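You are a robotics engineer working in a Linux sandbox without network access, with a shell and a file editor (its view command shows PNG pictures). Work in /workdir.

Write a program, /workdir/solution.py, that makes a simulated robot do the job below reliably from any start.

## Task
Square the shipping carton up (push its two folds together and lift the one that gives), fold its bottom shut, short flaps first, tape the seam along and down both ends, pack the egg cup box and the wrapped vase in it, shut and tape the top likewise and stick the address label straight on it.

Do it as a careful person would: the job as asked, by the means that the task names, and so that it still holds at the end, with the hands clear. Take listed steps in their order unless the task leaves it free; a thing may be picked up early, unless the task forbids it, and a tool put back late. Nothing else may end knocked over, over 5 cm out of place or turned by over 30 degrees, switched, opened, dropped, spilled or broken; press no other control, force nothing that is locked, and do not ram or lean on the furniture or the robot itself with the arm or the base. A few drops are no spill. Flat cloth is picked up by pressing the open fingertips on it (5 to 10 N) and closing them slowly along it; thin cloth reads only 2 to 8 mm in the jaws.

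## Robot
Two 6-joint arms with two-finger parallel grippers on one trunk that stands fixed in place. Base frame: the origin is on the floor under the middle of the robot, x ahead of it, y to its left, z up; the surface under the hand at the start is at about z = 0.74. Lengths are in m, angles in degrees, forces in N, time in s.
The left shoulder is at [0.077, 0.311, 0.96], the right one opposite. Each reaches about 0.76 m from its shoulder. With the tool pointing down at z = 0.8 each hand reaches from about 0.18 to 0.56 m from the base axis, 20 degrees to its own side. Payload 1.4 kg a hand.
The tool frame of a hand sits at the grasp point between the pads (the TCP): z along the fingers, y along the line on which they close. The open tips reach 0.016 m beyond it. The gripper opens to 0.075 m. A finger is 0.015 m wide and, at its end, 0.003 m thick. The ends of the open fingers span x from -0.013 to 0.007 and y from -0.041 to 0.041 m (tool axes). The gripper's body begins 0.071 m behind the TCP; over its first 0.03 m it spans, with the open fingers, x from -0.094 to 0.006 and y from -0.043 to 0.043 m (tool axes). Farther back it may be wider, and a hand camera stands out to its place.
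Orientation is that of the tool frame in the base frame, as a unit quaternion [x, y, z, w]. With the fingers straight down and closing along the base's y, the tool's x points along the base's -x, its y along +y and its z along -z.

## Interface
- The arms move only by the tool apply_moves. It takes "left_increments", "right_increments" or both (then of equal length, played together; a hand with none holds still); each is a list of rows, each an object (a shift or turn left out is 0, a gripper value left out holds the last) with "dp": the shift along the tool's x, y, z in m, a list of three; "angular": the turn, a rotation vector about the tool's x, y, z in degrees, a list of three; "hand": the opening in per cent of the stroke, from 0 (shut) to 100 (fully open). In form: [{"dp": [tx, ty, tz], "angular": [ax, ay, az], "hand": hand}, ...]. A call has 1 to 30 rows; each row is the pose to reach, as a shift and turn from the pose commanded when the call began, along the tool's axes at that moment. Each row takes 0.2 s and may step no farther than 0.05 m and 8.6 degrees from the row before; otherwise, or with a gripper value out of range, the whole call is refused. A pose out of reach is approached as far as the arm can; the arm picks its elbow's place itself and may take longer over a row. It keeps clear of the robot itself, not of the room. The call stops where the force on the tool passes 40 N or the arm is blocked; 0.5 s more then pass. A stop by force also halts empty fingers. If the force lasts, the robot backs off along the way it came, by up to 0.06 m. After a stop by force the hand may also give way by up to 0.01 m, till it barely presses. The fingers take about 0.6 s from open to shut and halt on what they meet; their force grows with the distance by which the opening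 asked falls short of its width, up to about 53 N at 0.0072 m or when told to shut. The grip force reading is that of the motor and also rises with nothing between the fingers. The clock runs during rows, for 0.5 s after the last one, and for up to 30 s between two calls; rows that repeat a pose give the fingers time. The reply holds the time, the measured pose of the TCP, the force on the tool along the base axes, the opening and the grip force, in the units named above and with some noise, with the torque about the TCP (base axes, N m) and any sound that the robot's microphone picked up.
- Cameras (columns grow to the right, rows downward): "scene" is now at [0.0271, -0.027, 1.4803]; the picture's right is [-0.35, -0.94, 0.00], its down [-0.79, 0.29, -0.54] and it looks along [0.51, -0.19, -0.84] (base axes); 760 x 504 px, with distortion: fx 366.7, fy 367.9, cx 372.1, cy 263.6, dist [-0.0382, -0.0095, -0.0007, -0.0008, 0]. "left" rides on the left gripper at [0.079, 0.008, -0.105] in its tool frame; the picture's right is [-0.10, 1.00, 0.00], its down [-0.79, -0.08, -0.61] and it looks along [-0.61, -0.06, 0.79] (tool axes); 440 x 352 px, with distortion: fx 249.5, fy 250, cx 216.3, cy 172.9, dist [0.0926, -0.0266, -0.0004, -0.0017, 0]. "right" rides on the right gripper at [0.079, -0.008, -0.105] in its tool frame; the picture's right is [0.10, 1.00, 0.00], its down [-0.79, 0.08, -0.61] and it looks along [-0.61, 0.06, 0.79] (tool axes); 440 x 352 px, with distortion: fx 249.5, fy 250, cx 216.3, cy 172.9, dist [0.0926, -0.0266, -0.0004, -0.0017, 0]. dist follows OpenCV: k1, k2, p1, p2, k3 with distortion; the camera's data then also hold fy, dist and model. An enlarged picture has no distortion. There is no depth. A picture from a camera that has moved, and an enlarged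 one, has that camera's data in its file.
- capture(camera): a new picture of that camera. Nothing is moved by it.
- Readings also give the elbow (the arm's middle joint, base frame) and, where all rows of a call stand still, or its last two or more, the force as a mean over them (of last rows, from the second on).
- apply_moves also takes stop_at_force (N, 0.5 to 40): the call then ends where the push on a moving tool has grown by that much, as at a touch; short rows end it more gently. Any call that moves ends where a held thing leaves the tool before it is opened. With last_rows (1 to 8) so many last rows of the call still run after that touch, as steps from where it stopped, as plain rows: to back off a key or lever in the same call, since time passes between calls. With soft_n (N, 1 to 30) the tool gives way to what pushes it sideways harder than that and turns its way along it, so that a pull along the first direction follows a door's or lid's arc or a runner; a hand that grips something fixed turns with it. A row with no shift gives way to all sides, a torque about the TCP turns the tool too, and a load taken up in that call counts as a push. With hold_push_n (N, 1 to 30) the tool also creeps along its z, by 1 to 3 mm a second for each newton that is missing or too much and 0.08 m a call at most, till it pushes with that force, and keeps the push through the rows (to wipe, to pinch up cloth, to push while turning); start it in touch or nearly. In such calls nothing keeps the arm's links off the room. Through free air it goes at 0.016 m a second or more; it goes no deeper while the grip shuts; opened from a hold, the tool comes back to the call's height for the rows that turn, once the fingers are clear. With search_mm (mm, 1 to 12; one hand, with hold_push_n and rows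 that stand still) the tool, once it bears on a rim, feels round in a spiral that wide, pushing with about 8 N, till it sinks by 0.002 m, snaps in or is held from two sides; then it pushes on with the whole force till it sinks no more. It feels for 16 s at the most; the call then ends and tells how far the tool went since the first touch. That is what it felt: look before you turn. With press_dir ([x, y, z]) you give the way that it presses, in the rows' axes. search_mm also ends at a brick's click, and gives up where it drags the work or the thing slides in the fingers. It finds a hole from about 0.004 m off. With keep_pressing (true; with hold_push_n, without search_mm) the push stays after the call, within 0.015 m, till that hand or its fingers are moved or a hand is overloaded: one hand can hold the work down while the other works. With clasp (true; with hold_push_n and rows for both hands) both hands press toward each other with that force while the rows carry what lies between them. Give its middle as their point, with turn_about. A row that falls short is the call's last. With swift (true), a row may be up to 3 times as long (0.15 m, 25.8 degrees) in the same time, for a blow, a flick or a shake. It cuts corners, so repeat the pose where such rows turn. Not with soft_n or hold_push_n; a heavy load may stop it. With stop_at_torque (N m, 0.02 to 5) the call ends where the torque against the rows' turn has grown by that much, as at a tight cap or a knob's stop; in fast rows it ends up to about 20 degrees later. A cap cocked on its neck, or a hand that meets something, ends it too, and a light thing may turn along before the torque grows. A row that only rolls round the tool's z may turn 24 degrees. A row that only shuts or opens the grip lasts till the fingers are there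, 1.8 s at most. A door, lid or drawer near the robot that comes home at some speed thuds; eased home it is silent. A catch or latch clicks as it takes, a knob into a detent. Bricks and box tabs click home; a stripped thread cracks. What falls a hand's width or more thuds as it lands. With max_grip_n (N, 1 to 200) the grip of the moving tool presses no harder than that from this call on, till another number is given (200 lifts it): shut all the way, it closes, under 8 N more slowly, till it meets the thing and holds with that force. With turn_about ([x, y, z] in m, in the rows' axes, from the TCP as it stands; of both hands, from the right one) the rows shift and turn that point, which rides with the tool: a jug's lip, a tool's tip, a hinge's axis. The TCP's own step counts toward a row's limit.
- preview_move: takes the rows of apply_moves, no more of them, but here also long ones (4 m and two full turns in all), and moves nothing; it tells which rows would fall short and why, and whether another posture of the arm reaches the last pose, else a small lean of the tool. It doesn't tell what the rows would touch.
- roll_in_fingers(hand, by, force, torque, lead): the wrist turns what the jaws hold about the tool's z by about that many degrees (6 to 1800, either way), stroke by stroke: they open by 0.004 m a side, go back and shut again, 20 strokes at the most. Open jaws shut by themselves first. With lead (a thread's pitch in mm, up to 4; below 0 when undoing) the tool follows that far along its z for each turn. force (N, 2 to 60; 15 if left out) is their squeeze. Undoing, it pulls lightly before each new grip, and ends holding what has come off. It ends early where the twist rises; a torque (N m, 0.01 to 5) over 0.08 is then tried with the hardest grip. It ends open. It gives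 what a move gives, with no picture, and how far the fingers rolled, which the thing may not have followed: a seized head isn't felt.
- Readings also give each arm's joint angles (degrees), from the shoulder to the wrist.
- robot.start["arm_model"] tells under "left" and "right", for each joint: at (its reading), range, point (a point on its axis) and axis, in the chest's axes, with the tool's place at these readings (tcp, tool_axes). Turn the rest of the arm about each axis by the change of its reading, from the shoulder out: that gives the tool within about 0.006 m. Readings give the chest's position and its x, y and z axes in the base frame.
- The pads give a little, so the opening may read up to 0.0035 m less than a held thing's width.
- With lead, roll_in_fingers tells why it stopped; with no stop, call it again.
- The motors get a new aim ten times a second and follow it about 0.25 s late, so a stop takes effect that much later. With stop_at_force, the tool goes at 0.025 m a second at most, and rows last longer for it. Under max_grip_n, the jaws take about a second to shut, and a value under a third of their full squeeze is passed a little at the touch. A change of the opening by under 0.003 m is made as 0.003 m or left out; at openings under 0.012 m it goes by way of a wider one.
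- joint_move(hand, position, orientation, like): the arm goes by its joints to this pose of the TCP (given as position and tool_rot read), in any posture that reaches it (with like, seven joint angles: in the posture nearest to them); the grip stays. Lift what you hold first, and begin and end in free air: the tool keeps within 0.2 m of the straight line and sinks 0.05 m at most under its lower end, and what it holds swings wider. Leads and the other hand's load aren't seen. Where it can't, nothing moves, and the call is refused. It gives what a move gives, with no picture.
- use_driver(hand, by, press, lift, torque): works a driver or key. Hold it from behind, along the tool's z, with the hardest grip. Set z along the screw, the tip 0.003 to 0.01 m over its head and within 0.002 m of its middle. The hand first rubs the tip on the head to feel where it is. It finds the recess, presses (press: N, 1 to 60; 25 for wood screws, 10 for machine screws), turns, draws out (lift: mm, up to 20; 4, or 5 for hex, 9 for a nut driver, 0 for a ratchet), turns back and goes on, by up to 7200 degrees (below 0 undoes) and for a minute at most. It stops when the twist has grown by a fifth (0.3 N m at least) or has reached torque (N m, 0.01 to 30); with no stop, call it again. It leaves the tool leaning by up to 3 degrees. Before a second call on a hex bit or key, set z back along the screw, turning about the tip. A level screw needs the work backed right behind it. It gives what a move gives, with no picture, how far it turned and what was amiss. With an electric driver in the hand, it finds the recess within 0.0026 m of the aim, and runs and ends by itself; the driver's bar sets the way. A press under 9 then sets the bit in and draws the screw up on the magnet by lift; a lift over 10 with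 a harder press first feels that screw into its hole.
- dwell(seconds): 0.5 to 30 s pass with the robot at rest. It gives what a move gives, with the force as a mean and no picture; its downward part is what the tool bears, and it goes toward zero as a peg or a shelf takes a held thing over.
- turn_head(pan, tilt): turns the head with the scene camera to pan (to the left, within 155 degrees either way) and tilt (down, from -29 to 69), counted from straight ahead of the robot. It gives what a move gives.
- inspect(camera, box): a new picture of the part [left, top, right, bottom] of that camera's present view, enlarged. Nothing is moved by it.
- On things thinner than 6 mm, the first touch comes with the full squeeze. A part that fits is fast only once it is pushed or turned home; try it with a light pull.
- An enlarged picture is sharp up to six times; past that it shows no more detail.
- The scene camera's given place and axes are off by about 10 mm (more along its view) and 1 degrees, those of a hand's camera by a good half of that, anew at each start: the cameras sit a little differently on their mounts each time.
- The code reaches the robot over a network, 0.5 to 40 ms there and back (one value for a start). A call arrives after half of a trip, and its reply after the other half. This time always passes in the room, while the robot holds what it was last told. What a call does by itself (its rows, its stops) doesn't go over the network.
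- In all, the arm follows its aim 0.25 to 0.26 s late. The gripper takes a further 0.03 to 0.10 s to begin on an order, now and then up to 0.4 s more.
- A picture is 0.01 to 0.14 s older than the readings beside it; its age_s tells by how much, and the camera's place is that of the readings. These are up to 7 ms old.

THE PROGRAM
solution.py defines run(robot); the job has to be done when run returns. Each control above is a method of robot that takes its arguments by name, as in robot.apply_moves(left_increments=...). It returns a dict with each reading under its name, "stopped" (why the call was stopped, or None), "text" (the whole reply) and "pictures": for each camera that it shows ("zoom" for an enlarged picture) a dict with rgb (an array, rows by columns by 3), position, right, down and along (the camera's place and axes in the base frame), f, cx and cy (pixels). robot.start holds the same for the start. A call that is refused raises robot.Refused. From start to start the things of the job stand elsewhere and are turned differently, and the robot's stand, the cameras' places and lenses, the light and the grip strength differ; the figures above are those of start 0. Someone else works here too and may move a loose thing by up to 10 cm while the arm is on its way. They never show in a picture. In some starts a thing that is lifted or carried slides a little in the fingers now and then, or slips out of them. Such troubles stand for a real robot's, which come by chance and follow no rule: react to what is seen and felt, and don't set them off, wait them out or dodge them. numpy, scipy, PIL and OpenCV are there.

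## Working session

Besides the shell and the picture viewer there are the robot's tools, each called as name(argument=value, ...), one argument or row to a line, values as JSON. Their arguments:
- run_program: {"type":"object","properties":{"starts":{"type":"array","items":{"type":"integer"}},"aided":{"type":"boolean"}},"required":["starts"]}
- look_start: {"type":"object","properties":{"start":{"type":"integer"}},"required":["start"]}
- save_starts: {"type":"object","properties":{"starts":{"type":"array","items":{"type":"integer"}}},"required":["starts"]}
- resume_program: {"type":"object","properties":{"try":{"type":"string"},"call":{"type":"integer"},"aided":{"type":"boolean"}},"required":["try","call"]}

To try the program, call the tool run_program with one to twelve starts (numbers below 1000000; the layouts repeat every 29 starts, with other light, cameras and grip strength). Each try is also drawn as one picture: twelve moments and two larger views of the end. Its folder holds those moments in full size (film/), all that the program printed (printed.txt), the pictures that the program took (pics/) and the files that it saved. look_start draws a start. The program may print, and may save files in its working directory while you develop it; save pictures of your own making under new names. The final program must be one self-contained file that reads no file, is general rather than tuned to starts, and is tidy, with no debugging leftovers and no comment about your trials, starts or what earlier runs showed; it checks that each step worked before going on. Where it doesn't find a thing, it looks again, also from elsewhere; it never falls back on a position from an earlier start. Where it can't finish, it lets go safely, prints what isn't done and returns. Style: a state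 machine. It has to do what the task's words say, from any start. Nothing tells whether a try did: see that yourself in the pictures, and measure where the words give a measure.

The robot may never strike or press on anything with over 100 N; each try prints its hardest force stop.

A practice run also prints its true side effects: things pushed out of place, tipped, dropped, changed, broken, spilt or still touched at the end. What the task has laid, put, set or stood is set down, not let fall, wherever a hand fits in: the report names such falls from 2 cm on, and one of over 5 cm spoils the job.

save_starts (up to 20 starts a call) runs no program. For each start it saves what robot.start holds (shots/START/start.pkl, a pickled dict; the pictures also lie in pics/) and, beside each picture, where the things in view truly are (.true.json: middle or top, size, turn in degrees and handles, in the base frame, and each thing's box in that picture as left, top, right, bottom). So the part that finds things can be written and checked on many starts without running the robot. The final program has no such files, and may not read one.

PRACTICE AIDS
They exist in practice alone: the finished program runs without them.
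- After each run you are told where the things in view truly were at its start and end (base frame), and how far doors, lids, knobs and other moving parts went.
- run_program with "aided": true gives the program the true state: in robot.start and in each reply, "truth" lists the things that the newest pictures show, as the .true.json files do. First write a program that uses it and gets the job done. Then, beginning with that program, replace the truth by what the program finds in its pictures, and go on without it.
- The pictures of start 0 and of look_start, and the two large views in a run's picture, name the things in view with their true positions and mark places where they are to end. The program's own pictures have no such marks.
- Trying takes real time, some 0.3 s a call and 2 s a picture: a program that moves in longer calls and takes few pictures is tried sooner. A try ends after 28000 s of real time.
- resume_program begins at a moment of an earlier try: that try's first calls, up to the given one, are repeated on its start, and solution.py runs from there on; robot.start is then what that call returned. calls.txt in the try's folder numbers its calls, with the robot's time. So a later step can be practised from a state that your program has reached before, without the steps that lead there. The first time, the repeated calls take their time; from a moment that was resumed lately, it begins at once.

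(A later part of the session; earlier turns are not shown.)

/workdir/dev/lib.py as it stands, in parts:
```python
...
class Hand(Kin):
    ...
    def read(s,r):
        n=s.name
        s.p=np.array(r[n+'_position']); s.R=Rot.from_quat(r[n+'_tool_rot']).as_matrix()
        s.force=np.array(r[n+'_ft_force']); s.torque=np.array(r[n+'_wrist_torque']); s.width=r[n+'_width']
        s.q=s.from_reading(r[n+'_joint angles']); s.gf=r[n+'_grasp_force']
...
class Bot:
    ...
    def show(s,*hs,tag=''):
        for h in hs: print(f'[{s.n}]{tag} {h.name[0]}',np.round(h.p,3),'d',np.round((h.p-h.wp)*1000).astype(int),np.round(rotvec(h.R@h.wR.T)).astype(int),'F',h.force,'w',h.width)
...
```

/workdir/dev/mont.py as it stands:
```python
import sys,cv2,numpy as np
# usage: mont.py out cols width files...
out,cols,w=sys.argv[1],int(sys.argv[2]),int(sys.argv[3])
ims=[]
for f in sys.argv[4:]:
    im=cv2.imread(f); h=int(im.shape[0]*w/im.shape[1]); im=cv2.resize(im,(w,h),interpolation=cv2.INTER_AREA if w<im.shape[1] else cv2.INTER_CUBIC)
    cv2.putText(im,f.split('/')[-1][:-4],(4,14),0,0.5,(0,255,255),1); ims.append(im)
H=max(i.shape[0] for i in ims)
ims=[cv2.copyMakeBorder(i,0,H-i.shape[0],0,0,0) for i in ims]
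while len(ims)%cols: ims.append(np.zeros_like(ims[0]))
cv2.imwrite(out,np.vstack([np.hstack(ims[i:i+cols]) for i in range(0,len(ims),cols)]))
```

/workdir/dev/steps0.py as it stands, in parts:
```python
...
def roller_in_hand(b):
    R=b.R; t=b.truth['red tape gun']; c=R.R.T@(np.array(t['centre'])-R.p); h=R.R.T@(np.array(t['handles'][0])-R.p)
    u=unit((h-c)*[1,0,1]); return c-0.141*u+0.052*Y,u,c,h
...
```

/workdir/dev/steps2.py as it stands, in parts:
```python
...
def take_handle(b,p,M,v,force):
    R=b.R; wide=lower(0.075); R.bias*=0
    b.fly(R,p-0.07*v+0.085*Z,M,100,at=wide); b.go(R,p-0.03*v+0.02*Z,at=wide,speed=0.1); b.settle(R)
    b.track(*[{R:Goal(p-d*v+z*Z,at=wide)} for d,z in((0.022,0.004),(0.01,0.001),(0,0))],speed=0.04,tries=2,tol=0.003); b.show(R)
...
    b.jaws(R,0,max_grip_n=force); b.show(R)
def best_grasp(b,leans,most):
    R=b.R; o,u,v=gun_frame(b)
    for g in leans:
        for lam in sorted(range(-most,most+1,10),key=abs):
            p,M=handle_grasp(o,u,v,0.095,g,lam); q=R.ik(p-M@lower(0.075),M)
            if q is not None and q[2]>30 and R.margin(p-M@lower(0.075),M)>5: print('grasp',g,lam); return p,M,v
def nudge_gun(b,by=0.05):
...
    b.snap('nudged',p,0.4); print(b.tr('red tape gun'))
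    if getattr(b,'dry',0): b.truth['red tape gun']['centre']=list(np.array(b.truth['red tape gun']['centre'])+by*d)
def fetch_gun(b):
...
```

```bash
cd /workdir; cat dev/steps0.py
```

```text
from lib import *
def carton(b):
    t=b.truth['shipping carton']; return np.array(t['centre']),t['yaw']
def shift_item(b,name,to,yaw_to):
    L=b.L; t=b.truth[name]; c=np.array(t['centre'])
    def pose(p,yaw):
        best=None
        for lean in range(-50,51,5):
            for sg in(1,-1):
                y=sg*heading(yaw+90); R=frame(rot(y,lean)@-Z,y=y); m=min(L.margin(p,R),L.margin(p+0.08*Z,R))
                if m>10 and (best is None or abs(lean)<best[0]): best=(abs(lean),R)
        return best[1]
    R=pose(c,t['yaw'])
    b.fly(L,c+0.09*Z,R,100); b.go(L,c+0.004*Z); b.show(L); b.jaws(L,0,max_grip_n=20); b.show(L)
    if not b.go(L,c+0.08*Z) or L.width<0.03 and L.gf>0:
        b.jaws(L,100); b.go(L,c+0.12*Z); b.go(L,[0.35,0.4,0.95]); b.look(c,0.5); return shift_item(b,name,to,yaw_to)
    R2=rot(Z,yaw_to)@R
    b.go(L,np.r_[to,c[2]+0.08],R2); b.go(L,np.r_[to,c[2]+0.002],speed=0.08); b.jaws(L,100,max_grip_n=200); b.go(L,np.r_[to,c[2]+0.09])
def gun_frame(b):
    t=b.truth['red tape gun']; u=-heading(t['yaw']); v=np.cross(Z,u)
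    return np.array(t['centre'])-0.035*u-0.009*v,u,v
def fetch_gun(b,lean=42,at=0.1,deep=0.012):
    R=b.R; o,u,v=gun_frame(b)
    M=frame(-Z*np.cos(np.radians(lean))+v*np.sin(np.radians(lean)),x=-u); p=o+at*u+0.026*v+deep*M[:,2]
    b.mem['gun_home']=(p,M)
    b.fly(R,p-0.1*M[:,2]+0.03*Z,M,70); b.go(R,p-0.04*M[:,2]+0.005*Z); b.settle(R); b.go(R,p,speed=0.05); b.show(R)
    b.jaws(R,0,max_grip_n=200); b.show(R)
    R.weight=3.7; R.com=np.array([at-0.012,-0.018,0.005])
    b.go(R,p+0.08*Z-0.08*M[:,2],speed=0.08); b.show(R)
    b.mem['roller']=np.array([at+0.106,0.035,-deep])
def gun_pose(az,alpha):
    "tool axes with the gun plane upright, tool pointing along az, handle leaning toward travel"
    return aim(az,0,-alpha)
def tube(b):
    "fold A, ex, ey, opening angle of a tube lying on its front wall"
    t=b.truth['shipping carton']; ex=heading(t['yaw']); A=np.array(t['centre'])-0.1*ex; A[2]=TABLE
    return A,ex,np.cross(Z,ex),b.truth['shipping carton left wall']['now'],t['yaw']
def sin(a): return np.sin(np.radians(a))
def cos(a): return np.cos(np.radians(a))
def overfold(b,top=122,log=True):
    L,R=b.L,b.R; A,ex,ey,th0,yaw=tube(b); B=A+0.202*ex+0.002*Z
    ML=rot(ey,-58)@aim(yaw+90,62,0); MR=rot(ey,8)@aim(yaw+90,52,0)
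    FACE=np.array([-0.003,0.010,-0.014]); EDGE=np.array([-0.003,0.003,0.016])
    def push(th,gap=0,k=1):
        w=cos(th)*ex+sin(th)*Z; r=0.143 if th<77 else 0.113
        d=unit(0.2*ex+r*w); tau=min(0.4,0.009*(th-th0)+0.05); F=-k*d*tau/(r*np.linalg.norm(np.cross(w,d)))
        return Goal(B+r*w+gap*ex,MR,0,push=F,at=FACE if th<77 else EDGE)
    g=push(th0,0.03,0)
    b.move({L:Goal(A-0.04*ex+0.1*Z,ML,0,at=EDGE),R:Goal(g.p+0.08*Z,MR,0,at=FACE)},swing=True,speed=0.22,turn=40)
    b.move({L:Goal(A-0.015*ex+0.015*Z,at=EDGE),R:g}); b.settle(L,R)
    b.go(L,A-0.012*ex,at=EDGE,speed=0.03); b.go(L,at=EDGE,push=-8*Z)
    def rep(th):
        if log: b.snap(f'o{th}',A+0.08*ex+0.05*Z,0.55); print(th,tube(b)[3],tube(b)[0],b.truth['shipping carton']['tilt'],R.force,R.at(EDGE)-R.aimed(EDGE))
    B=B-0.012*ex
    b.move({R:push(th0)},speed=0.05); rep(int(th0))
    b.move(*[{R:push(t)} for t in range(int(th0)+10,96,10)],speed=0.08); rep(90)
    b.move(*[{R:push(t)} for t in(100,110,top)],speed=0.08); rep(top)
    b.move(*[{R:push(t,0,f)} for t,f in((105,0.6),(90,0.3),(78,0))],{R:push(78,0.05,0),L:Goal(A-0.06*ex+0.03*Z,at=EDGE)},speed=0.08)
    b.go(L,A-0.14*ex+0.2*Z,aim(0,70),at=EDGE,swing=True); rep(0)
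def shove(b,to):
    L=b.L; A,ex,ey,th0,yaw=tube(b); M=rot(ey,-15)@aim(-90,90,0); to=np.r_[to,TABLE]; turn=rot(Z,-90-yaw)
    M=rot(Z,yaw+90)@aim(-90,60,180)
    b.fly(L,A-0.05*ex+0.1*Z,M,100,at=TIP); b.go(L,A-0.02*ex+0.018*Z,at=TIP); b.go(L,A+0.01*ex+0.018*Z,at=TIP,speed=0.06)
    b.go(L,to+0.008*(turn@ex)+0.018*Z,turn@M,at=TIP,speed=0.08); b.go(L,to+0.05*Y+0.05*Z,at=TIP)
def vfold(b,top=137,hold=20):
    L,R=b.L,b.R; A,ex,ey,th0,yaw=tube(b); B=A+0.202*ex+0.002*Z
    ML=rot(ey,-58)@aim(yaw+90,62,0); EDGE=np.array([-0.003,0.003,0.016]); half=0.022
    def push(th,gap=0,k=1):
        w=cos(th)*ex+sin(th)*Z; C=B+0.142*w; be=th/2; d=-cos(be)*ex-sin(be)*Z
        fd=-unit(0.2*ex+0.14*w) if th<100 else -cos(fb:=min(88,42+1.5*(th-100)))*ex-sin(fb)*Z
        tau=min(0.45,0.009*(th-th0)+0.05); F=k*fd*tau/(0.14*np.linalg.norm(np.cross(w,fd)))
        return Goal(C+(half*cos(be)/sin(be)-gap)*d,rot(ey,90-be)@aim(yaw+90,78,0),2*half/0.075*100,push=F,at=TIP)
    g=push(th0,0.06,0)
    b.move({L:Goal(A-0.04*ex+0.06*Z,ML,0,at=EDGE),R:Goal(g.p+0.05*Z,g.R,g.grip,at=TIP)},swing=True,speed=0.22,turn=40)
    b.move({L:Goal(A-0.015*ex+0.015*Z,at=EDGE),R:g}); b.settle(L,R)
    b.go(L,A-0.012*ex,at=EDGE,speed=0.03); b.go(L,at=EDGE,push=-8*Z)
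    def rep(th):
        b.snap(f'v{th}',A+0.08*ex+0.05*Z,0.55); print(th,tube(b)[3],tube(b)[0],b.truth['shipping carton']['tilt'],R.force,R.at(TIP)-R.aimed(TIP))
    B=B-0.012*ex
    b.move({R:push(th0)},speed=0.05); rep(int(th0))
    b.move(*[{R:push(t)} for t in np.linspace(th0,118,6)[1:]],speed=0.08); rep(118)
    b.move({R:push(126),L:Goal(A-0.014*ex+0.004*Z,at=EDGE)},{R:push(132),L:Goal(A-0.08*ex+0.01*Z,at=EDGE)},{R:push(top),L:Goal(A-0.14*ex+0.03*Z,at=EDGE)},speed=0.1)
    b.go(R,push=-20*Z-1.5*ex,at=TIP); [b.call("dwell",seconds=min(30,hold-t)) for t in range(0,hold,30)]
    rep(top)
    b.move(*[{R:push(t,0,f)} for t,f in((132,0.6),(120,0.3),(105,0))],{R:push(95,0.06,0)},speed=0.08); rep(0)
def turn_box(b,c,yaw,far,to,yaw_to,g=24,f=9,dbg=True):
    "pinch the short walls at c, `far` before the edge that stays down; roll the near end up; set down over `to`"
    L,R=b.L,b.R; c=np.array(c,float); h0=c[2]-TABLE; to=np.r_[to,TABLE+far]
    def leg(c,yaw,pitch,gap=0,f=0):
        ex=heading(yaw); u=cos(pitch)*np.cross(Z,ex)-sin(pitch)*Z; out={}
        for h,n in((L,ex),(R,-ex)):
            out[h]=Goal(c-(0.105+gap)*n,frame(sin(g)*u+cos(g)*n,x=-u),0,push=f*n+(f>0)*0.3*Z,at=TIP)
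        return out
    b.move(leg(c+0.1*Z,yaw,50,0.04),swing=True,speed=0.22,turn=40); b.move(leg(c,yaw,35,0.03)); b.settle(L,R)
    b.move(leg(c,yaw,35),leg(c,yaw,35,0,f),speed=0.04); b.show(L,R)
    r=np.hypot(far,h0); a0=np.degrees(np.arctan2(h0,far))
    for part in((10,20,30,45),(60,75,90)):
        b.move(*[leg(np.r_[(c+(to-c)*a/90)[:2],TABLE+r*sin(a0+a)+0.004],yaw+(yaw_to-yaw)*a/90,35+a*0.92,0,f) for a in part],speed=0.08,turn=25)
        if dbg: b.show(L,R); b.snap('turn',to,0.7); print(b.tr('shipping carton'))
    b.move(leg(to-0.003*Z,yaw_to,118,0,f),leg(to,yaw_to,118),leg(to,yaw_to,118,0.03),speed=0.04); b.move(leg(to+0.03*Z,yaw_to,80,0.08))
    b.snap('down',to,0.7); print(b.tr('shipping carton'),b.angles())
def stand_up(b,to=(0.42,0.0),dbg=True):
    R=b.R; A,ex,ey,th,yaw=tube(b); top=A+(0.1+0.14*cos(th))*ex+(0.14*sin(th)+0.0035)*Z
    p0=top-0.105*ey+0.018*ex; p1=np.array([to[0]+0.071,to[1]-0.018,0]); M0=aim(yaw+90+50,0,-90)
    def pose(a,bend,dz=0):
        t=a/90; y=yaw+(-90-yaw)*t; p=p0+(p1-p0)*t; p[2]=TABLE+np.hypot(0.228,0.143)*sin(32.1+a)+dz
        return Goal(p,rot(-heading(y),a+bend)@rot(Z,y-yaw)@M0)
    g=pose(0,22,0.006); back=-0.06*ey+0.018*Z
    b.go(b.L,[0.35,0.35,0.95],aim(0,70),swing=True)
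    b.fly(R,g.p+back+0.06*ex+0.04*Z,rot(-ex,12)@g.R,60); b.go(R,g.p+0.75*back+0.03*ex,rot(-ex,8)@g.R); b.settle(R); b.go(R,g.p,g.R,speed=0.06); b.settle(R); b.show(R)
    b.jaws(R,0,max_grip_n=25); b.show(R); b.snap('pinch',top,0.6); R.weight=0.6
    for part in((10,20,30,45),(60,75,90)):
        b.move(*[{R:pose(a,max(12,22-a/3))} for a in part],speed=0.08,turn=25)
        if dbg: b.show(R); b.snap('turn',top,0.7); print(b.tr('shipping carton'))
    R.weight=0; b.move({R:pose(90,0,-0.003)},speed=0.04); b.jaws(R,50,max_grip_n=200); b.go(R,R.wp-0.07*R.wR[:,2]); b.go(R,[0.35,-0.25,1.0],aim(0,60),swing=True)
    b.snap('down',top,0.7); print(b.tr('shipping carton'),b.angles())
def box(b):
    "centre of a standing carton on the table, long axis pointing right"
    if getattr(b,'dry',0) and 'expect' in b.mem:
        x,y,yaw,top=b.mem['expect']; return np.array([x,y,TABLE]),heading(yaw),heading(yaw+90),top,yaw
    l,r=(np.array(b.truth[f'shipping carton {s} wall']['centre']) for s in('left','right'))
    ex=unit((r-l)*[1,1,0]); ex=ex if ex[1]<0 else -ex; c=(l+r)/2; top=c[2]+0.055; c[2]=TABLE
    return c,ex,np.cross(Z,ex),top,np.degrees(np.arctan2(ex[1],ex[0]))
def short_flaps(b,last=150,hold=15,r=0.045):
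    L,R=b.L,b.R; c,ex,ey,top,yaw=box(b)
    def leg(ph,f=0,gap=0,dz=0):
        out={}; pitch=np.interp(ph,[0,90,130],[40,55,60])
        for h,n,off in((L,ex,-0.004),(R,-ex,0.004)):
            w=sin(ph)*n+cos(ph)*Z; d=cos(ph)*n-sin(ph)*Z; p=c-0.1*n+off*ey; p[2]=top+dz
            M=frame((cos(pitch)*n-sin(pitch)*Z)*cos(14)+ey*sin(14),x=-sin(pitch)*n-cos(pitch)*Z)
            out[h]=Goal(p+r*w-(0.004+gap)*d,M,0,push=f*d,at=[0.003,0,0.016])
        return out
    def rep(t): b.snap(t,c+0.15*Z,0.55); print(t,b.angles(),box(b)[0]); b.show(L,R); print(L.pushing(),R.pushing())
    b.move(leg(0,0,0.05,0.04),swing=True,speed=0.22,turn=40); b.move(leg(0,0,0.02)); b.settle(L,R)
    b.move(leg(0),speed=0.04)
    b.track(leg(10,1),leg(20,1.5),leg(30,2),leg(45,2),speed=0.04); rep('s45')
    b.track(leg(60,2.5),leg(75,3),leg(90,3),speed=0.04); rep('s90')
    b.track(leg(105,3),leg(120,3.5),leg(135,4),speed=0.04); rep('s135')
    b.track(leg(last,4.5),leg(last,4.5),speed=0.04); rep('slast'); b.call('dwell',seconds=hold); rep('sheld')
    L.bias*=0; R.bias*=0
    b.move(leg(130,2),leg(110,1),leg(90,0),leg(70,0,0.02),leg(30,0,0.05,0.04),speed=0.08); rep('sfree')
def long_flaps(b,hold=10):
    L,R=b.L,b.R; c,ex,ey,top,yaw=box(b)
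    def on(x,z,f=0):
        out={}; ph=max(0,np.degrees(np.arctan2(x,z)))
        for h,n,az,s,thick in((L,-ey,yaw,0.004,0.005*cos(ph)),(R,ey,yaw+180-30,0,0)):
            p=c+(x-0.075-thick)*n+s*ex; p[2]=top+0.003+z
            out[h]=Goal(p,aim(az,35),0,push=f*(cos(ph)*n-sin(ph)*Z),at=TIP)
        return out
    def rep(t='l'):
        b.snap(t,c+0.15*Z,0.55); c2,e2,n2,_,y2=box(b); print(t,b.angles(),c2,round(y2),'tilt',b.truth['shipping carton']['tilt'],*[np.round([(h.at(TIP)-c2)@n2,h.at(TIP)[2]-top],3) for h in(L,R)],L.pushing().round(1),R.pushing().round(1))
    L.bias*=0; R.bias*=0
    b.move(on(-0.03,0.09),speed=0.15,turn=40); b.move(on(-0.025,0.046)); b.settle(L,R)
    b.track(on(-0.01,0.046),on(0,0.046),speed=0.04)
    arc=[(0.008,0.046,3),(0.02,0.045,5),(0.032,0.041,5.5),(0.043,0.032,5.5),(0.05,0.022,5.5),(0.053,0.011,5.5),(0.053,0.002,6)]
    b.track(*[on(*k) for k in arc],speed=0.04,tries=2,each=rep)
    b.move(on(0.053,0,8)); rep()
    b.call('dwell',seconds=hold)
    L.bias*=0; R.bias*=0
    b.move(*[on(*k) for k in((0.05,0.012,2),(0.045,0.03,0),(0.035,0.07))],speed=0.08); b.move({L:Goal(L.wp-0.13*ex+0.02*Z),R:Goal(R.wp+0.15*ex+0.03*Z)}); rep('lfree')
def roller_in_hand(b):
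    R=b.R; t=b.truth['red tape gun']; c=R.R.T@(np.array(t['centre'])-R.p); h=R.R.T@(np.array(t['handles'][0])-R.p)
    u=unit((h-c)*[1,0,1]); return c-0.141*u+0.052*Y,u,c,h
def hold_seam(b,at,f=14,first=True):
    L=b.L; c,ex,ey,top,yaw=b.mem['box']; p=c+at*ex; p[2]=top+0.004; M=aim(yaw,50)
    if first:
        b.go(L,p+0.07*Z-0.03*ex,M,60,at=TIP); b.go(L,p+0.04*Z,at=TIP); b.settle(L)
    b.go(L,p+0.02*Z,at=TIP,speed=0.05); b.go(L,p,at=TIP,push=-f*Z,speed=0.04)
def taper(b):
    "goal maker: roller centre at (s along ex, z over the top), lean, push (toward travel, down)"
    c,ex,ey,top,yaw=b.mem['box']; rl,u=b.mem['roller'],b.mem['u']; G=frame(np.cross(-u,Y),y=Y)
    def at(s,z,alpha=0,ft=0,fd=0,side=0):
        p=c+s*ex+side*ey; p[2]=top+0.001+z
        return Goal(p,gun_pose(yaw+90,alpha)@G.T,push=-ft*ex-fd*Z,at=rl)
    def where():
        d=b.R.at(rl)-c; return np.round([d@ex,d[2]+TABLE-top,d@ey],3),np.round(rotvec(b.R.R@b.R.wR.T))
    return at,where
```

```bash
cd /workdir; cat dev/steps1.py; cat dev/steps2.py; cat dev/exp.py; cat dev/dry.py; cat dev/d.sh; cat dev/ms.sh; cat dev/vis.py; cat solution.py; nproc; free -g
```

```text
from steps0 import *
def pose(b):
    "centre, ex, ey, yaw of a standing carton; ex points to the far or right end"
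    if getattr(b,'dry',0) and 'expect' in b.mem:
        x,y,yaw,top=b.mem['expect']; return np.array([x,y,TABLE]),heading(yaw),heading(yaw+90),top,yaw
    l,r=(np.array(b.truth[f'shipping carton {s} wall']['centre']) for s in('left','right'))
    ex=unit((r-l)*[1,1,0]); ex=ex if ex@heading(-55)>0 else -ex; c=(l+r)/2; top=c[2]+0.055; c[2]=TABLE
    return c,ex,np.cross(Z,ex),top,np.degrees(np.arctan2(ex[1],ex[0]))
def park(b,*hs):
    b.move({h:Goal([0.33,0.36*h.sg,1.0],aim(-10*h.sg,55)) for h in hs},swing=True,speed=0.22,turn=40)
def swivel(b,to,yaw_to):
    L=b.L; c,ex,ey,top,yaw=pose(b); to=np.r_[to,TABLE]
    def on(t,dz=0,grip=None):
        y=yaw+(yaw_to-yaw)*t; p=c+(to-c)*t+0.0715*heading(y+90)-0.03*heading(y); p[2]=top+0.05+dz
        return {L:Goal(p,aim(y,45),grip)}
    b.move(on(0,0.07,70),swing=True,speed=0.22,turn=40); b.settle(L); b.track(on(0),speed=0.08); b.settle(L)
    b.jaws(L,0,max_grip_n=20); b.show(L)
    b.move(*[on(t) for t in(0.25,0.5,0.75,1)],speed=0.08,turn=25); b.settle(L)
    b.jaws(L,60,max_grip_n=200); b.move(on(1,0.07)); b.mem['expect']=(*to[:2],yaw_to,top)
def long_flaps(b,hold=10,dbg=True):
    L,R=b.L,b.R; c,ex,ey,top,yaw=pose(b)
    def on(x,z,f=0):
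        out={}; ph=max(0,np.degrees(np.arctan2(x,z)))
        for h,n in((L,-ey),(R,ey)):
            p=c+(x-0.075-0.002*cos(ph))*n; p[2]=top+0.003+z
            out[h]=Goal(p,aim(yaw-48*h.sg,35),0,push=f*(cos(ph)*n-sin(ph)*Z),at=TIP)
        return out
    def rep(t='l'):
        if not dbg: return
        b.snap(t,c+0.15*Z,0.55); c2,e2,n2,_,y2=pose(b); print(t,b.angles(),c2[:2],round(y2),'tilt',b.truth['shipping carton']['tilt'],*[np.round([(h.at(TIP)-c2)@n2,h.at(TIP)[2]-top],3) for h in(L,R)],L.pushing().round(1),R.pushing().round(1))
    L.bias*=0; R.bias*=0
    b.move(on(-0.04,0.10),speed=0.2,turn=40,swing=True); b.move(on(-0.025,0.046)); b.settle(L,R)
    b.track(on(-0.01,0.046),on(0,0.046),speed=0.04)
    arc=[(0.008,0.046,3),(0.02,0.045,5),(0.032,0.040,5.5),(0.041,0.031,5.5),(0.047,0.021,5.5),(0.049,0.011,5.5),(0.049,0.002,6)]
    b.track(*[on(*k) for k in arc],speed=0.04,tries=2,each=rep)
    b.move(on(0.049,0,8)); rep()
    b.call('dwell',seconds=hold)
    L.bias*=0; R.bias*=0
    b.move(*[on(*k) for k in((0.046,0.012,2),(0.04,0.03,0),(0.02,0.06),(-0.04,0.09))],speed=0.08); park(b,L,R); rep('lfree')
def hold(b,s,M,grip,side=0,f=14):
    L=b.L; c,ex,ey,top,yaw=b.mem['box']; p=c+s*ex+side*ey; p[2]=top+0.003
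    b.move({L:Goal(p+0.075*Z,M,grip,at=TIP)},speed=0.15); b.settle(L)
    b.go(L,p+0.04*Z,at=TIP); b.settle(L); b.go(L,p+0.015*Z,at=TIP,speed=0.05); b.go(L,p,at=TIP,push=-f*Z,speed=0.04)
def unhold(b):
    L=b.L; b.go(L,at=TIP); b.go(L,L.wp+0.04*Z); L.bias*=0
def tape_start(b,rep):
    L,R=b.L,b.R; c,ex,ey,top,yaw=b.mem['box']; at,where=taper(b); W=0.1155
    b.move({R:at(0.15,0.04)},swing=True,speed=0.15); b.settle(R); b.track({R:at(0.14,-0.055)},speed=0.08); b.settle(R); rep('before')
    b.move({R:at(W,-0.055)},{R:at(W,-0.055,0,5)},speed=0.03); rep('wall')
    b.track({R:at(W,-0.03,0,5)},{R:at(W,-0.008,0,5)},speed=0.03,bearing=True); rep('up')
    b.move({R:at(W,0.002,0,4.5)},{R:at(0.112,0.01,0,3)},{R:at(0.1,0.0125,0,1,0.5)},{R:at(0.09,0.0125,0,0,3)},{R:at(0.085,0.0125,0,0,7)},speed=0.03); rep('over')
    b.track(*[{R:at(s,0.0125,0,0,7)} for s in(0.06,0.035,0.015)],speed=0.04,bearing=True); rep('half')
def tape_end(b,rep):
    L,R=b.L,b.R; c,ex,ey,top,yaw=b.mem['box']; at,where=taper(b); W=0.1155
    unhold(b); b.go(L,c+0.2*ey+0.04*ex+(top-TABLE+0.06)*Z,aim(-65,40),0,at=TIP)
    b.track(*[{R:at(s,0.0125,a,0,7)} for s,a in((-0.01,12),(-0.035,25),(-0.06,38),(-0.085,50))],speed=0.04,turn=20,bearing=True); rep('roll')
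    hold(b,0.055,aim(-65,40),0,0.01); rep('held')
def tape_down(b,rep,al=52):
    L,R=b.L,b.R; c,ex,ey,top,yaw=b.mem['box']; at,where=taper(b)
    s,z0,_=where()[0]; z=z0
    b.move({R:at(s,z0,al,0,4)})
    while z>z0-0.009 and s>-0.16:
        s-=0.006; b.track({R:at(s,z0,al,0,4)},speed=0.03,bearing=True); z=where()[0][1]
    s=where()[0][0]; rep('drop')
    b.move({R:at(s-0.003,z0-0.02,al,0,2)},{R:at(s-0.003,z0-0.03,al,-1,1)},speed=0.03); rep('below')
    b.move({R:at(s-0.003,z0-0.033,al,-4.5)},speed=0.03); rep('turned'); s,z,_=where()[0]
    if z>z0-0.02: print('climbed'); return
    b.track(*[{R:at(s,k,al+3,-5)} for k in np.linspace(z,z0-0.075,3)[1:]],speed=0.03,bearing=True); rep('down'); b.mem['end']=where()[0]
def taping_report(b):
    R=b.R; c,ex,ey,top,yaw=b.mem['box']; at,where=taper(b)
    def rep(t):
        b.snap(t,c+0.16*Z,0.5); d=R.at(roller_in_hand(b)[0])-c; c2=pose(b)
        print(t,*where(),'true',np.round([d@ex,d[2]+TABLE-top,d@ey],3),R.pushing().round(1),c2[0][:2],round(c2[4]))
    return rep
def cut(b,rep):
    L,R=b.L,b.R; at,where=taper(b); s,z,_=b.mem['end']; keep=R.bias.copy()
    for a in(46,39,32,25):
        b.track({R:at(s,z,a,-5)},speed=0.03,turn=15,bearing=True)
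        if 'snap' in b.last.get('text',''): break
    print('cut at',a); R.bias=keep
    b.move({R:at(s,z,a)},{R:at(s-0.04,z+0.01,a)},speed=0.04); unhold(b); b.go(L,L.wp+0.15*Y+0.04*Z); park(b,L)
    b.move({R:at(s-0.04,0.06,20)},speed=0.1)
def gun_home(b):
    R=b.R; p,M=b.mem['gun_home']; R.bias*=0
    b.fly(R,[0.45,-0.3,1.1],gun_pose(30,0)); b.fly(R,p+0.08*Z-0.06*M[:,2],M); b.settle(R); b.snap('carry',p,0.5)
    b.go(R,p+0.06*Z,speed=0.04); b.show(R); b.snap('edge',p,0.5); b.jaws(R,0,max_grip_n=8); R.weight=1.5
    b.go(R,p+0.03*Z,speed=0.03); b.show(R); b.snap('edge',p,0.5); R.weight=0; R.bias*=0
    b.go(R,p+0.004*Z,speed=0.03); b.show(R); b.jaws(R,70,max_grip_n=200); b.go(R,p-0.04*M[:,2]+0.02*Z,speed=0.05); b.go(R,p-0.09*M[:,2]+0.06*Z); park(b,R)
    b.snap('home',p,0.5); print(b.tr('red tape gun'))
def twist(b,to,yaw_to,f=3):
    L,R=b.L,b.R; c,ex,ey,top,yaw=pose(b); to=np.r_[to,TABLE]
    def on(t,dz=0,f=0):
        out={}
        for h in(L,R):
            p=c+(to-c)*t-0.065*h.sg*heading(yaw+(yaw_to-yaw)*t); p[2]=top+dz
            out[h]=Goal(p,aim(-50*h.sg,50),0,push=-f*Z,at=TIP)
        return out
    b.move(on(0,0.05),swing=True,speed=0.22,turn=40); b.settle(L,R); b.move(on(0,0.01),on(0),on(0,0,f),speed=0.04)
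    b.track(*[on(t,0,f) for t in(0.2,0.4,0.6,0.8,1,1)],speed=0.06,bearing=True); b.show(L,R)
    L.bias*=0; R.bias*=0; b.move(on(1),on(1,0.06)); b.mem['expect']=(*to[:2],yaw_to,top)
def clasp(c,yaw,pitch,g,gap=0,f=0,b=None,half=0.0745):
    ex,ey=heading(yaw),heading(yaw+90); u=cos(pitch)*ex-sin(pitch)*Z; out={}
    for h,n in((b.L,-ey),(b.R,ey)):
        out[h]=Goal(c-(half+gap)*n,frame(sin(g)*u+cos(g)*n,x=-u),0,push=f*n+(f>0)*0.45*Z,at=TIP)
    return out
def turn_over(b,to=(0.43,0.0),f=9,g=32,dbg=True):
    L,R=b.L,b.R; c,ex,ey,top,yaw=pose(b); to=np.r_[to,TABLE]; h=0.119
    on=lambda p,yaw,pitch,gap=0,f=0:clasp(p,yaw,pitch,g,gap,f,b)
    def rep(t):
        if dbg: b.snap(t,to+0.1*Z,0.55); b.show(L,R); print(t,b.tr('shipping carton'))
    L.bias*=0; R.bias*=0
    def side(p,yaw,gap=0,f=0): return {k:Goal(p+k.sg*(0.0765+gap)*heading(yaw+90),aim(yaw-58*k.sg,40),0,push=-k.sg*f*heading(yaw+90),at=TIP) for k in(L,R)}
    b.move(side(c+(h+0.1)*Z,yaw,0.05),swing=True,speed=0.22,turn=40); b.move(side(c+h*Z,yaw,0.025)); b.settle(L,R)
    b.move(side(c+h*Z,yaw),side(c+h*Z,yaw,0,3),speed=0.04)
    b.track(*[side(c+(to-c)*t+h*Z,yaw*(1-t),0,3) for t in(0.5,1,1)],speed=0.06,turn=20,bearing=True); rep('swung')
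    b.move(side(to+h*Z,0),side(to+h*Z,0,0.025),speed=0.05)
    for h0,h1 in((h,0.1035),(0.1035,0.181-h)):
        L.bias*=0; R.bias*=0
        b.move(on(to+h0*Z,0,30,0.02),turn=40); b.settle(L,R); b.move(on(to+h0*Z,0,30),on(to+h0*Z,0,30,0,f),speed=0.04); rep('clasp')
        r=np.hypot(h0,h1); a0=np.degrees(np.arctan2(h0,h1))
        b.move(*[on(to+(r*sin(a0+a)+0.01)*Z,0,30+a,0,f) for a in(0,15,30,45)],speed=0.06,turn=25); rep('half')
        b.move(*[on(to+(r*sin(a0+a)+0.01)*Z,0,30+a,0,f) for a in(60,75,90)],speed=0.06,turn=25); rep('full')
        b.move(on(to+(h1-0.002)*Z,0,120,0,f),on(to+h1*Z,0,120),on(to+h1*Z,0,120,0.02),speed=0.04)
    b.move(on(to+(h1+0.03)*Z,0,80,0.05),on(to+0.25*Z,0,60,0.08)); park(b,L,R); rep('up'); b.mem['expect']=(*to[:2],0,0.85)
from steps1 import *
def swing_box(b,to,yaw_to,h=0.119):
    L,R=b.L,b.R; c,ex,ey,top,yaw=pose(b); to=np.r_[to,TABLE]
    def side(t,gap=0,f=0,dz=0):
        y=yaw+(yaw_to-yaw)*t; n=heading(y+90)
        return {k:Goal(c+(to-c)*t+(h+dz)*Z+k.sg*(0.0765+gap)*n,aim(y-58*k.sg,40),0,push=-k.sg*f*n,at=TIP) for k in(L,R)}
    L.bias*=0; R.bias*=0
    b.move(side(0,0.05,0,0.1),swing=True,speed=0.22,turn=40); b.move(side(0,0.025)); b.settle(L,R)
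    b.move(side(0),side(0,0,3),speed=0.04)
    b.track(*[side(t,0,3) for t in(0.33,0.66,1,1)],speed=0.06,turn=20,bearing=True)
    b.move(side(1),side(1,0.025),speed=0.05); b.mem['expect']=(*to[:2],yaw_to,top)
def flip(b,f=9.5,g=12,h0=0.106):
    L,R=b.L,b.R; c,ex,ey,top,yaw=pose(b); h1=0.181-h0
    def on(z,a,gap=0,f=0):
        out=clasp(c+z*Z,yaw,50,g,gap,f,b)
        for k,G in out.items(): G.R=frame(G.R[:,2],x=cos(325-a)*ex+sin(325-a)*Z)
        return out
    def rep(t):
        b.snap(t,c+0.1*Z,0.55); print(t,*[((k.at(TIP)-k.aimed(TIP))*1000).round() for k in(L,R)],L.force,R.force,(np.array(b.truth['shipping carton inside']['top'])-(L.at(TIP)+R.at(TIP))/2).round(3),round(np.linalg.norm(L.at(TIP)-R.at(TIP)),4))
    L.bias*=0; R.bias*=0
    b.move(on(h0+0.02,0,0.025),swing=True,turn=40); b.move(on(h0,0,0.015)); b.settle(L,R); b.move(on(h0,0),on(h0,0,0,f),speed=0.04); rep('clasp')
    b.move(on(0.13,0,0,f),on(0.155,30,0,f),speed=0.06,turn=25); rep('30')
    b.move(on(0.155,90,0,f),speed=0.06,turn=25); rep('90')
    b.move(on(0.15,150,0,f),speed=0.06,turn=25); rep('150')
    b.move(on(0.125,180,0,f),on(h1+0.015,180,0,f),speed=0.06,turn=25); rep('180')
    b.move(on(h1-0.002,180,0,f),on(h1,180),on(h1,180,0.02),speed=0.04); L.bias*=0; R.bias*=0
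    b.move(on(h1+0.03,175,0.04),on(0.2,120,0.05)); park(b,L,R); rep('up'); b.mem['expect']=(*c[:2],yaw,0.85)
def pack(b,name,side,lean=11,lam=0):
    L=b.L; c,ex,ey,top,yaw=pose(b); t=b.truth[name]; p=np.array(t['centre']); wide=t['size'][1]; high=t['size'][2]
    a=(t['yaw']+90-20)%180-90+20; M=aim(a,90-lam); up=0.008; p=p+0.015*heading(a)
    L.bias*=0; b.fly(L,p+0.1*Z,M,100); b.go(L,p+0.05*Z); b.settle(L); b.go(L,p+up*Z,speed=0.08); b.settle(L); b.jaws(L,0,max_grip_n=20); b.show(L)
    L.weight=1; b.go(L,p+0.08*Z); b.fly(L,[0.38,0.38,0.98],aim(yaw,90-lam)); M=rot(ex,side*lean)@aim(yaw,90-lam)
    q=c+(0.004+0.088*sin(lam))*ex+side*(0.064-wide/2-0.008)*ey+(0.009+high/2+up+0.005)*Z; z=M[:,2]
    b.fly(L,q+0.195*Z-side*0.022*ey,M); b.settle(L); b.snap('over',c+0.15*Z,0.45); b.hsnap('over','left')
    b.track({L:Goal(q+0.14*Z-side*0.012*ey)},{L:Goal(q+0.08*Z-side*0.004*ey)},speed=0.08); b.settle(L); b.show(L); b.snap('in',c+0.1*Z,0.45)
    b.go(L,q+0.02*Z,speed=0.04); b.settle(L); b.go(L,q,speed=0.03); b.show(L); b.snap('low',c+0.1*Z,0.45); print(b.tr(name))
    L.weight=0; b.jaws(L,(L.width+0.012)/0.075*100,max_grip_n=200); b.go(L,q+0.06*Z-side*0.006*ey,speed=0.06); b.go(L,q+0.19*Z-side*0.02*ey,speed=0.1); park(b,L)
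    b.snap('packed',c+0.1*Z,0.45); print(b.tr(name),pose(b)[0],pose(b)[4],b.angles())
def gun_back(b,dbg=False):
    R=b.R; p,M=b.mem['gun_home']; R.bias*=0; v=unit(M[:,2]*[1,1,0])
    b.fly(R,[0.45,-0.3,1.08],gun_pose(30,0)); b.fly(R,p+0.14*Z-0.07*v,M); b.settle(R); b.go(R,p+0.085*Z-0.04*v,speed=0.06); b.settle(R)
    b.go(R,p+0.062*Z-0.04*v,speed=0.03); b.show(R); R.weight=0; R.bias*=0; b.go(R,push=1*Z); b.jaws(R,0,max_grip_n=6); b.show(R)
    b.go(R,p+0.03*Z-0.015*v,push=0.5*Z,speed=0.03); b.show(R); b.go(R,p,speed=0.03); b.show(R); leave_handle(b,v); park(b,R)
    b.snap('home',p,0.5); print(b.tr('red tape gun'))
def leave_handle(b,v):
    R=b.R; p=R.aimed(lower(0.04))
    b.move(*[{R:Goal(p+0.002*Z,grip=w/0.075*100,at=lower(w))} for w in(0.045,0.055,0.065,0.075)],speed=0.03,max_grip_n=200)
    b.go(R,R.wp-0.025*v+0.008*Z,speed=0.08); b.go(R,R.wp-0.04*v+0.07*Z); b.go(R,R.wp-0.1*v+0.1*Z)
def tape(b):
    L,R=b.L,b.R; b.mem['box']=c,ex,ey,top,yaw=pose(b); R.bias*=0
    b.snap('gun',[0.55,-0.4,0.75],0.5); fetch_gun(b); b.fly(R,[0.5,-0.25,1.05],gun_pose(40,0)); b.settle(R); b.snap('gun',R.p+0.04*Y-0.1*Z,0.5)
    if not getattr(b,'dry',0): b.mem['roller'],b.mem['u']=roller_in_hand(b)[:2]; assert b.mem['u'][2]<0.1
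    print(b.mem['roller'],b.mem['u'])
    hold(b,-0.05,aim(yaw,50),60); b.save('gun')
    rep=taping_report(b); quiet=lambda t:None
    tape_start(b,quiet); rep('half'); tape_end(b,quiet); rep('held'); tape_down(b,quiet); rep('down'); cut(b,rep); gun_back(b)
    b.snap('taped',c+0.05*Z,0.4)
def lower(w): return np.array([0,-w/2,0.016])
def handle_grasp(o,u,v,at,g,lam):
    "where the lower fingertip goes under the handle, and the tool's axes"
    M=frame(cos(lam)*(v*sin(g)-Z*cos(g))+sin(lam)*u,x=-u); p=o+at*u+(0.016+0.014*sin(g))*v
    p[2]=TABLE+0.013-0.014*cos(g)+0.008*abs(sin(lam))
    return p,M
def take_handle(b,p,M,v,force):
    R=b.R; wide=lower(0.075); R.bias*=0
    b.fly(R,p-0.07*v+0.085*Z,M,100,at=wide); b.go(R,p-0.03*v+0.02*Z,at=wide,speed=0.1); b.settle(R)
    b.track(*[{R:Goal(p-d*v+z*Z,at=wide)} for d,z in((0.022,0.004),(0.01,0.001),(0,0))],speed=0.04,tries=2,tol=0.003); b.show(R)
    b.move(*[{R:Goal(p,grip=w/0.075*100,at=lower(w),push=-3*Z)} for w in(0.066,0.057,0.048,0.042)],speed=0.02); b.show(R)
    b.jaws(R,0,max_grip_n=force); b.show(R)
def best_grasp(b,leans,most):
    R=b.R; o,u,v=gun_frame(b)
    for g in leans:
        for lam in sorted(range(-most,most+1,10),key=abs):
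            p,M=handle_grasp(o,u,v,0.095,g,lam); q=R.ik(p-M@lower(0.075),M)
            if q is not None and q[2]>30 and R.margin(p-M@lower(0.075),M)>5: print('grasp',g,lam); return p,M,v
def nudge_gun(b,by=0.05):
    R=b.R; p,M,v=best_grasp(b,range(42,73,3),20); d=unit((R.base-p)*[1,1,0]); take_handle(b,p,M,v,5)
    b.go(R,R.wp+by*d,rot(Z,-10)@M,speed=0.05,push=1.3*d); b.show(R); b.go(R); leave_handle(b,v)
    b.snap('nudged',p,0.4); print(b.tr('red tape gun'))
    if getattr(b,'dry',0): b.truth['red tape gun']['centre']=list(np.array(b.truth['red tape gun']['centre'])+by*d)
def fetch_gun(b):
    R=b.R
    for i in range(3):
        found=best_grasp(b,[42],0)
        if found: break
        nudge_gun(b)
    p,M,v=found; take_handle(b,p,M,v,20); p=R.wp.copy(); b.mem['gun_home']=(p,M)
    b.go(R,p+0.03*Z-0.015*v,push=1*Z,speed=0.04); b.show(R); b.go(R,p+0.066*Z-0.04*v,push=1*Z,speed=0.04); b.settle(R); b.show(R)
    b.jaws(R,0,max_grip_n=200); b.show(R); b.snap('tight',p,0.45); print(roller_in_hand(b)[:2])
    R.weight=3.7; R.com=np.array([0.085,-0.018,0.005])
    b.go(R,p+0.15*Z-0.07*v,speed=0.08); b.show(R)
from steps2 import *
def run(robot):
    b=Bot(robot,'/workdir/runs/070_start0/longs.state'); L,R=b.L,b.R
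    tape(b); b.save('taped2')
import sys; sys.path.insert(0,'/workdir/dev')
from lib import *
import lib, exp, io, contextlib
os.chdir('/workdir/tmp')
class Fake:
    def __init__(s):
        s.start=pickle.load(open('/workdir/shots/0/start.pkl','rb')); s.start['truth']=json.load(open('/workdir/shots/0/pics/000_scene.true.json'))['things']; s.pic=s.start['pictures']['scene']
    def __getattr__(s,name):
        def f(**k):
            return {'stopped':None,'text':'','pictures':{c:s.pic for c in('scene','left','right','zoom')}}
        return f

def send(s,rows,**o):
    for h,r in rows.items():
        ms=[h.margin(*h.fk(q)) for q,_ in r]; i=int(np.argmin(ms))
        f=sys._getframe(1)
        while 'lib.py' in f.f_code.co_filename: f=f.f_back
        if ms[i]<6: print('line',f.f_lineno,h.name,'margin',round(ms[i]),h.fk(r[i][0])[0],np.round(r[i][0]))
        h.cp,h.cR=h.fk(r[-1][0]); h.p,h.R=h.wp.copy(),h.wR.copy(); h.q=h.ik(h.p,h.R)
    return True
Bot.dry=True; Bot.hzoom=lambda *a,**k:None; Bot.send=send; Bot.show=lambda *a,**k:None; Bot.snap=lambda *a,**k:None; Bot.hsnap=lambda *a,**k:None; Bot.save=lambda *a:None
_init=Bot.__init__
def init(s,robot,state=None):
    if state: robot.start={}
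    _init(s,robot,state)
Bot.__init__=init
lib.print=lambda *a,**k:None; exp.print=lambda *a,**k:None
exp.run(Fake()); print('dry ok')
#!/bin/bash
cd /workdir; python3 dev/dry.py 2>&1 | grep '^line\|dry ok\|Err\|steps.*line\|exp.py.*line'
#!/bin/bash
# ms.sh [cols width [glob]] : montage of the newest run's snaps
cd /workdir; D=$(ls -dt runs/*/ | head -1); rm -f tmp/c.png
python3 dev/mont.py tmp/c.png ${1:-3} ${2:-500} $(ls $D${3:-s[0-9]*.png}) && echo $D
import numpy as np, cv2, json
def load(path):
    p=json.load(open(path[:-4]+'.json')); p={k:(np.array(v) if isinstance(v,list) else v) for k,v in p.items()}
    p['rgb']=cv2.imread(path)[:,:,::-1].copy(); return p
def project(p,P):
    d=np.asarray(P,float)-p['position']; z=d@p['along']; x=d@p['right']/z; y=d@p['down']/z
    if 'dist' in p:
        k1,k2,p1,p2,k3=p['dist']; r=x*x+y*y; g=1+r*(k1+r*(k2+r*k3))
        x,y=x*g+2*p1*x*y+p2*(r+2*x*x),y*g+p1*(r+2*y*y)+2*p2*x*y
    return np.stack([p['cx']+p['f']*x,p['cy']+p.get('fy',p['f'])*y],-1)
def rectify(p,o,ex,ey,w,h,res):
    u,v=np.meshgrid((np.arange(int(w/res))+.5)*res-w/2,(np.arange(int(h/res))+.5)*res-h/2)
    m=project(p,np.asarray(o)+u[...,None]*ex+v[...,None]*ey).astype(np.float32)
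    return cv2.remap(p['rgb'],m[...,0],m[...,1],cv2.INTER_LINEAR)
import sys
sys.path.insert(0,'/workdir/dev')
def run(robot):
    import exp
    exp.run(robot)
2
               total        used        free      shared  buff/cache   available
Mem:               3           0           3           0           0           3
Swap:              0           0           0
```

```bash
cd /workdir; python3 - <<'E'
s=open('dev/steps2.py').read()
i=s.index('def fetch_gun(b):')
s=s[:i]+'''def fetch_gun(b):
    R=b.R
    for i in range(3):
        found=best_grasp(b,[42],0)
        if found: break
        nudge_gun(b)
    p,M,v=found; take_handle(b,p,M,v,200); p=R.wp.copy(); b.mem['gun_home']=(p,M)
    b.snap('tight',p,0.45); print(roller_in_hand(b)[:2])
    R.weight=3.7; R.com=np.array([0.085,-0.018,0.005])
    b.go(R,p+0.07*Z-0.025*v,speed=0.06); b.show(R); b.snap('tight',p,0.45); print(roller_in_hand(b)[:2])
    b.go(R,p+0.15*Z-0.07*v,speed=0.08); b.show(R)
'''
open('dev/steps2.py','w').write(s)
E
dev/d.sh
```

```text
dry ok
```

resume_program(
  try="070_start0",
  call=475,
  aided=true,
)

```text
start 0: the program ran to its end; ended at 886 s after 107 calls; force stops 0; side effects: none; picture: runs/074_start0/film.png
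truly, at the start (base frame, m): shipping carton middle [0.418, -0.008, 0.742], turned -100.0 degrees; egg cup box middle [0.435, 0.176, 0.763], turned -57.0 degrees; shipping carton inside top [0.372, 0.001, 0.813], turned -100.0 degrees; wrapped vase middle [0.605, 0.137, 0.762], turned 7.0 degrees; address label middle [0.317, -0.351, 0.815], turned -76.0 degrees; shipping carton back bottom flap middle [0.305, -0.129, 0.751], turned to 0.0 degrees (shut 90.0, open 0.0); shipping carton back wall middle [0.393, -0.146, 0.751], turned to 178.0 degrees (shut 90.0, open 0.0); shipping carton front bottom flap middle [0.331, 0.008, 0.742], turned to 0.0 degrees (shut 90.0, open 0.0); shipping carton left bottom flap middle [0.34, 0.037, 0.748], turned to 0.0 degrees (shut 90.0, open 0.0); shipping carton back top flap middle [0.48, -0.162, 0.751], turned to 0.0 degrees (shut 90.0, open 0.0); label feeder middle [0.342, -0.344, 0.777], turned -76.0 degrees; shipping carton left wall middle [0.424, 0.022, 0.748], turned to 2.0 degrees (shut 90.0, open 0.0); shipping carton front top flap middle [0.506, -0.024, 0.742], turned to 0.0 degrees (shut 90.0, open 0.0); shipping carton left top flap middle [0.507, 0.006, 0.748], turned to 0.0 degrees (shut 90.0, open 0.0); red tape gun middle [0.593, -0.413, 0.769], turned 114.0 degrees
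truly, at the end (base frame, m): shipping carton middle [0.378, -0.023, 0.795], turned 147.0 degrees; address label middle [0.317, -0.351, 0.815], turned -76.0 degrees; label feeder middle [0.342, -0.344, 0.777], turned -76.0 degrees; shipping carton right top flap middle [0.361, 0.073, 0.844], turned to 90.1 degrees (shut 90.0, open 0.0); shipping carton right wall middle [0.331, 0.093, 0.795], turned to 89.6 degrees (shut 90.0, open 0.0); shipping carton back top flap middle [0.436, 0.068, 0.848], turned to 90.3 degrees (shut 90.0, open 0.0); red tape gun middle [0.604, -0.38, 0.769], turned 115.0 degrees; shipping carton back wall middle [0.455, 0.098, 0.795], turned to 90.4 degrees (shut 90.0, open 0.0); shipping carton right bottom flap middle [0.361, 0.073, 0.745], turned to 89.7 degrees (shut 90.0, open 0.0); shipping carton front top flap middle [0.397, 0.007, 0.848], turned to 90.3 degrees (shut 90.0, open 0.0); shipping carton left top flap middle [0.472, 0.001, 0.844], turned to 90.0 degrees (shut 90.0, open 0.0); shipping carton left wall middle [0.502, -0.018, 0.795], turned to 89.6 degrees (shut 90.0, open 0.0)
truly, parts that move: shipping carton back bottom flap turns from 90 (shut) to 0 (open) degrees: 0 at the start, 0 to 0 on the way, 0 at the end; shipping carton back wall turns from 90 (shut) to 0 (open) degrees: 178 at the start, 90.4 to 178 on the way, 90.4 at the end; shipping carton front bottom flap turns from 90 (shut) to 0 (open) degrees: 0 at the start, 0 to 0 on the way, 0 at the end; shipping carton left bottom flap turns from 90 (shut) to 0 (open) degrees: 0 at the start, 0 to 0 on the way, 0 at the end; shipping carton back top flap turns from 90 (shut) to 0 (open) degrees: 0 at the start, 0 to 90.4 on the way, 90.3 at the end; shipping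 carton left wall turns from 90 (shut) to 0 (open) degrees: 2 at the start, 2 to 89.6 on the way, 89.6 at the end; shipping carton front top flap turns from 90 (shut) to 0 (open) degrees: 0 at the start, 0 to 90.3 on the way, 90.3 at the end; shipping carton left top flap turns from 90 (shut) to 0 (open) degrees: 0 at the start, 0 to 90.2 on the way, 90 at the end
grasp 42 10
[487] r [ 0.686 -0.431  0.78 ] d [0 0 0] [0 0 0] F [-3.2  1.8  2.3] w 0.0746
[488] r [ 0.676 -0.43   0.764] d [ 0  6 -5] [1 0 1] F [ 3.  -1.4  1.5] w 0.0419
[489] r [ 0.677 -0.43   0.765] d [ 1  7 -5] [1 0 1] F [ 3.5 -0.1  0.9] w 0.0393
[490] r [ 0.63  -0.423  0.763] d [ 3  2 -7] [0 0 1] F [ 3.3 -1.   0.2] w 0.0393
{'centre': [0.593, -0.385, 0.769], 'yaw': 110.0, 'tilt': 0, 'foot_top_z': [0.74, 0.798], 'handles': [[0.641, -0.466, 0.769]], 'size': [0.307, 0.125, 0.058]}
grasp 42 0
[505] r [ 0.645 -0.431  0.781] d [ 0 -1  2] [0 0 0] F [-3.8  1.8  0.1] w 0.075
[506] r [ 0.634 -0.431  0.766] d [ 1  4 -3] [0 1 1] F [2.2 0.  0.9] w 0.042
[507] r [ 0.635 -0.431  0.766] d [ 1  4 -2] [0 0 1] F [ 3.7 -0.8  2.7] w 0.0388
(array([ 0.1983,  0.0383, -0.0349]), array([-0.9909,  0.    ,  0.1346]))
[509] r [ 0.606 -0.439  0.826] d [ -4   3 -13] [1 1 1] F [ 2.3 -0.8 -5.2] w 0.0218
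(array([0.1979, 0.0278, 0.008 ]), array([-0.9997,  0.    , -0.0254]))
[511] r [ 0.566 -0.462  0.909] d [-2 -4 -9] [0 1 0] F [ 2.6 -1.4 -4.6] w 0.0218
[ 0.1835  0.0373 -0.0008] [-1.     0.    -0.003]
CHECKPOINT gun call 519
  ~ heard: snap, rip
half [ 0.016  0.012 -0.001] [-0.  0. -0.] true [0.013 0.015 0.007] [ 0.8  1.4 -6.4] [0.416  0.0375] -32
held [-0.085  0.001 -0.008] [-2.  1. -1.] true [-0.081  0.008 -0.01 ] [ 0.9  2.6 -4.3] [0.416  0.0375] -32
  ~ heard: rip, snap, rip
down [-0.119 -0.068  0.001] [-0. -1. -0.] true [-0.117 -0.061 -0.001] [ 5.9 -1.3 -1.2] [0.416  0.0375] -32
  ~ heard: snap
cut at 39
[571] r [ 0.598 -0.448  0.833] d [2 0 2] [ 0  0 -1] F [-1.5 -0.8 -3.2] w 0.0218
[573] r [ 0.596 -0.447  0.822] d [ 0  0 -9] [ 0  1 -1] F [ 0.5 -1.3  0.7] w 0.022
[574] r [ 0.618 -0.441  0.801] d [-1 -2  3] [ 1 -1 -1] F [-3.6 -1.8  2.9] w 0.0237
[575] r [ 0.639 -0.434  0.782] d [ 5  1 14] [ 2 -1 -1] F [-5.   0.1  5.7] w 0.0265
{'centre': [0.604, -0.38, 0.769], 'yaw': 115.0, 'tilt': 0, 'foot_top_z': [0.74, 0.798], 'handles': [[0.659, -0.458, 0.769]], 'size': [0.307, 0.125, 0.058]}
CHECKPOINT taped2 call 582
```

```bash
cd /workdir; dev/ms.sh 3 500; ls runs/074_start0; grep -n heard runs/074_start0/printed.txt
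```

```text
runs/074_start0/
calls.txt
film
film.png
gun.state
pics
printed.txt
s476_gun.png
s496_nudged.png
s508_tight.png
s510_tight.png
s514_gun.png
s533_half.png
s547_held.png
s558_down.png
s581_home.png
s582_taped.png
solution.py
taped2.state
17:  ~ heard: snap, rip
20:  ~ heard: rip, snap, rip
22:  ~ heard: snap
```

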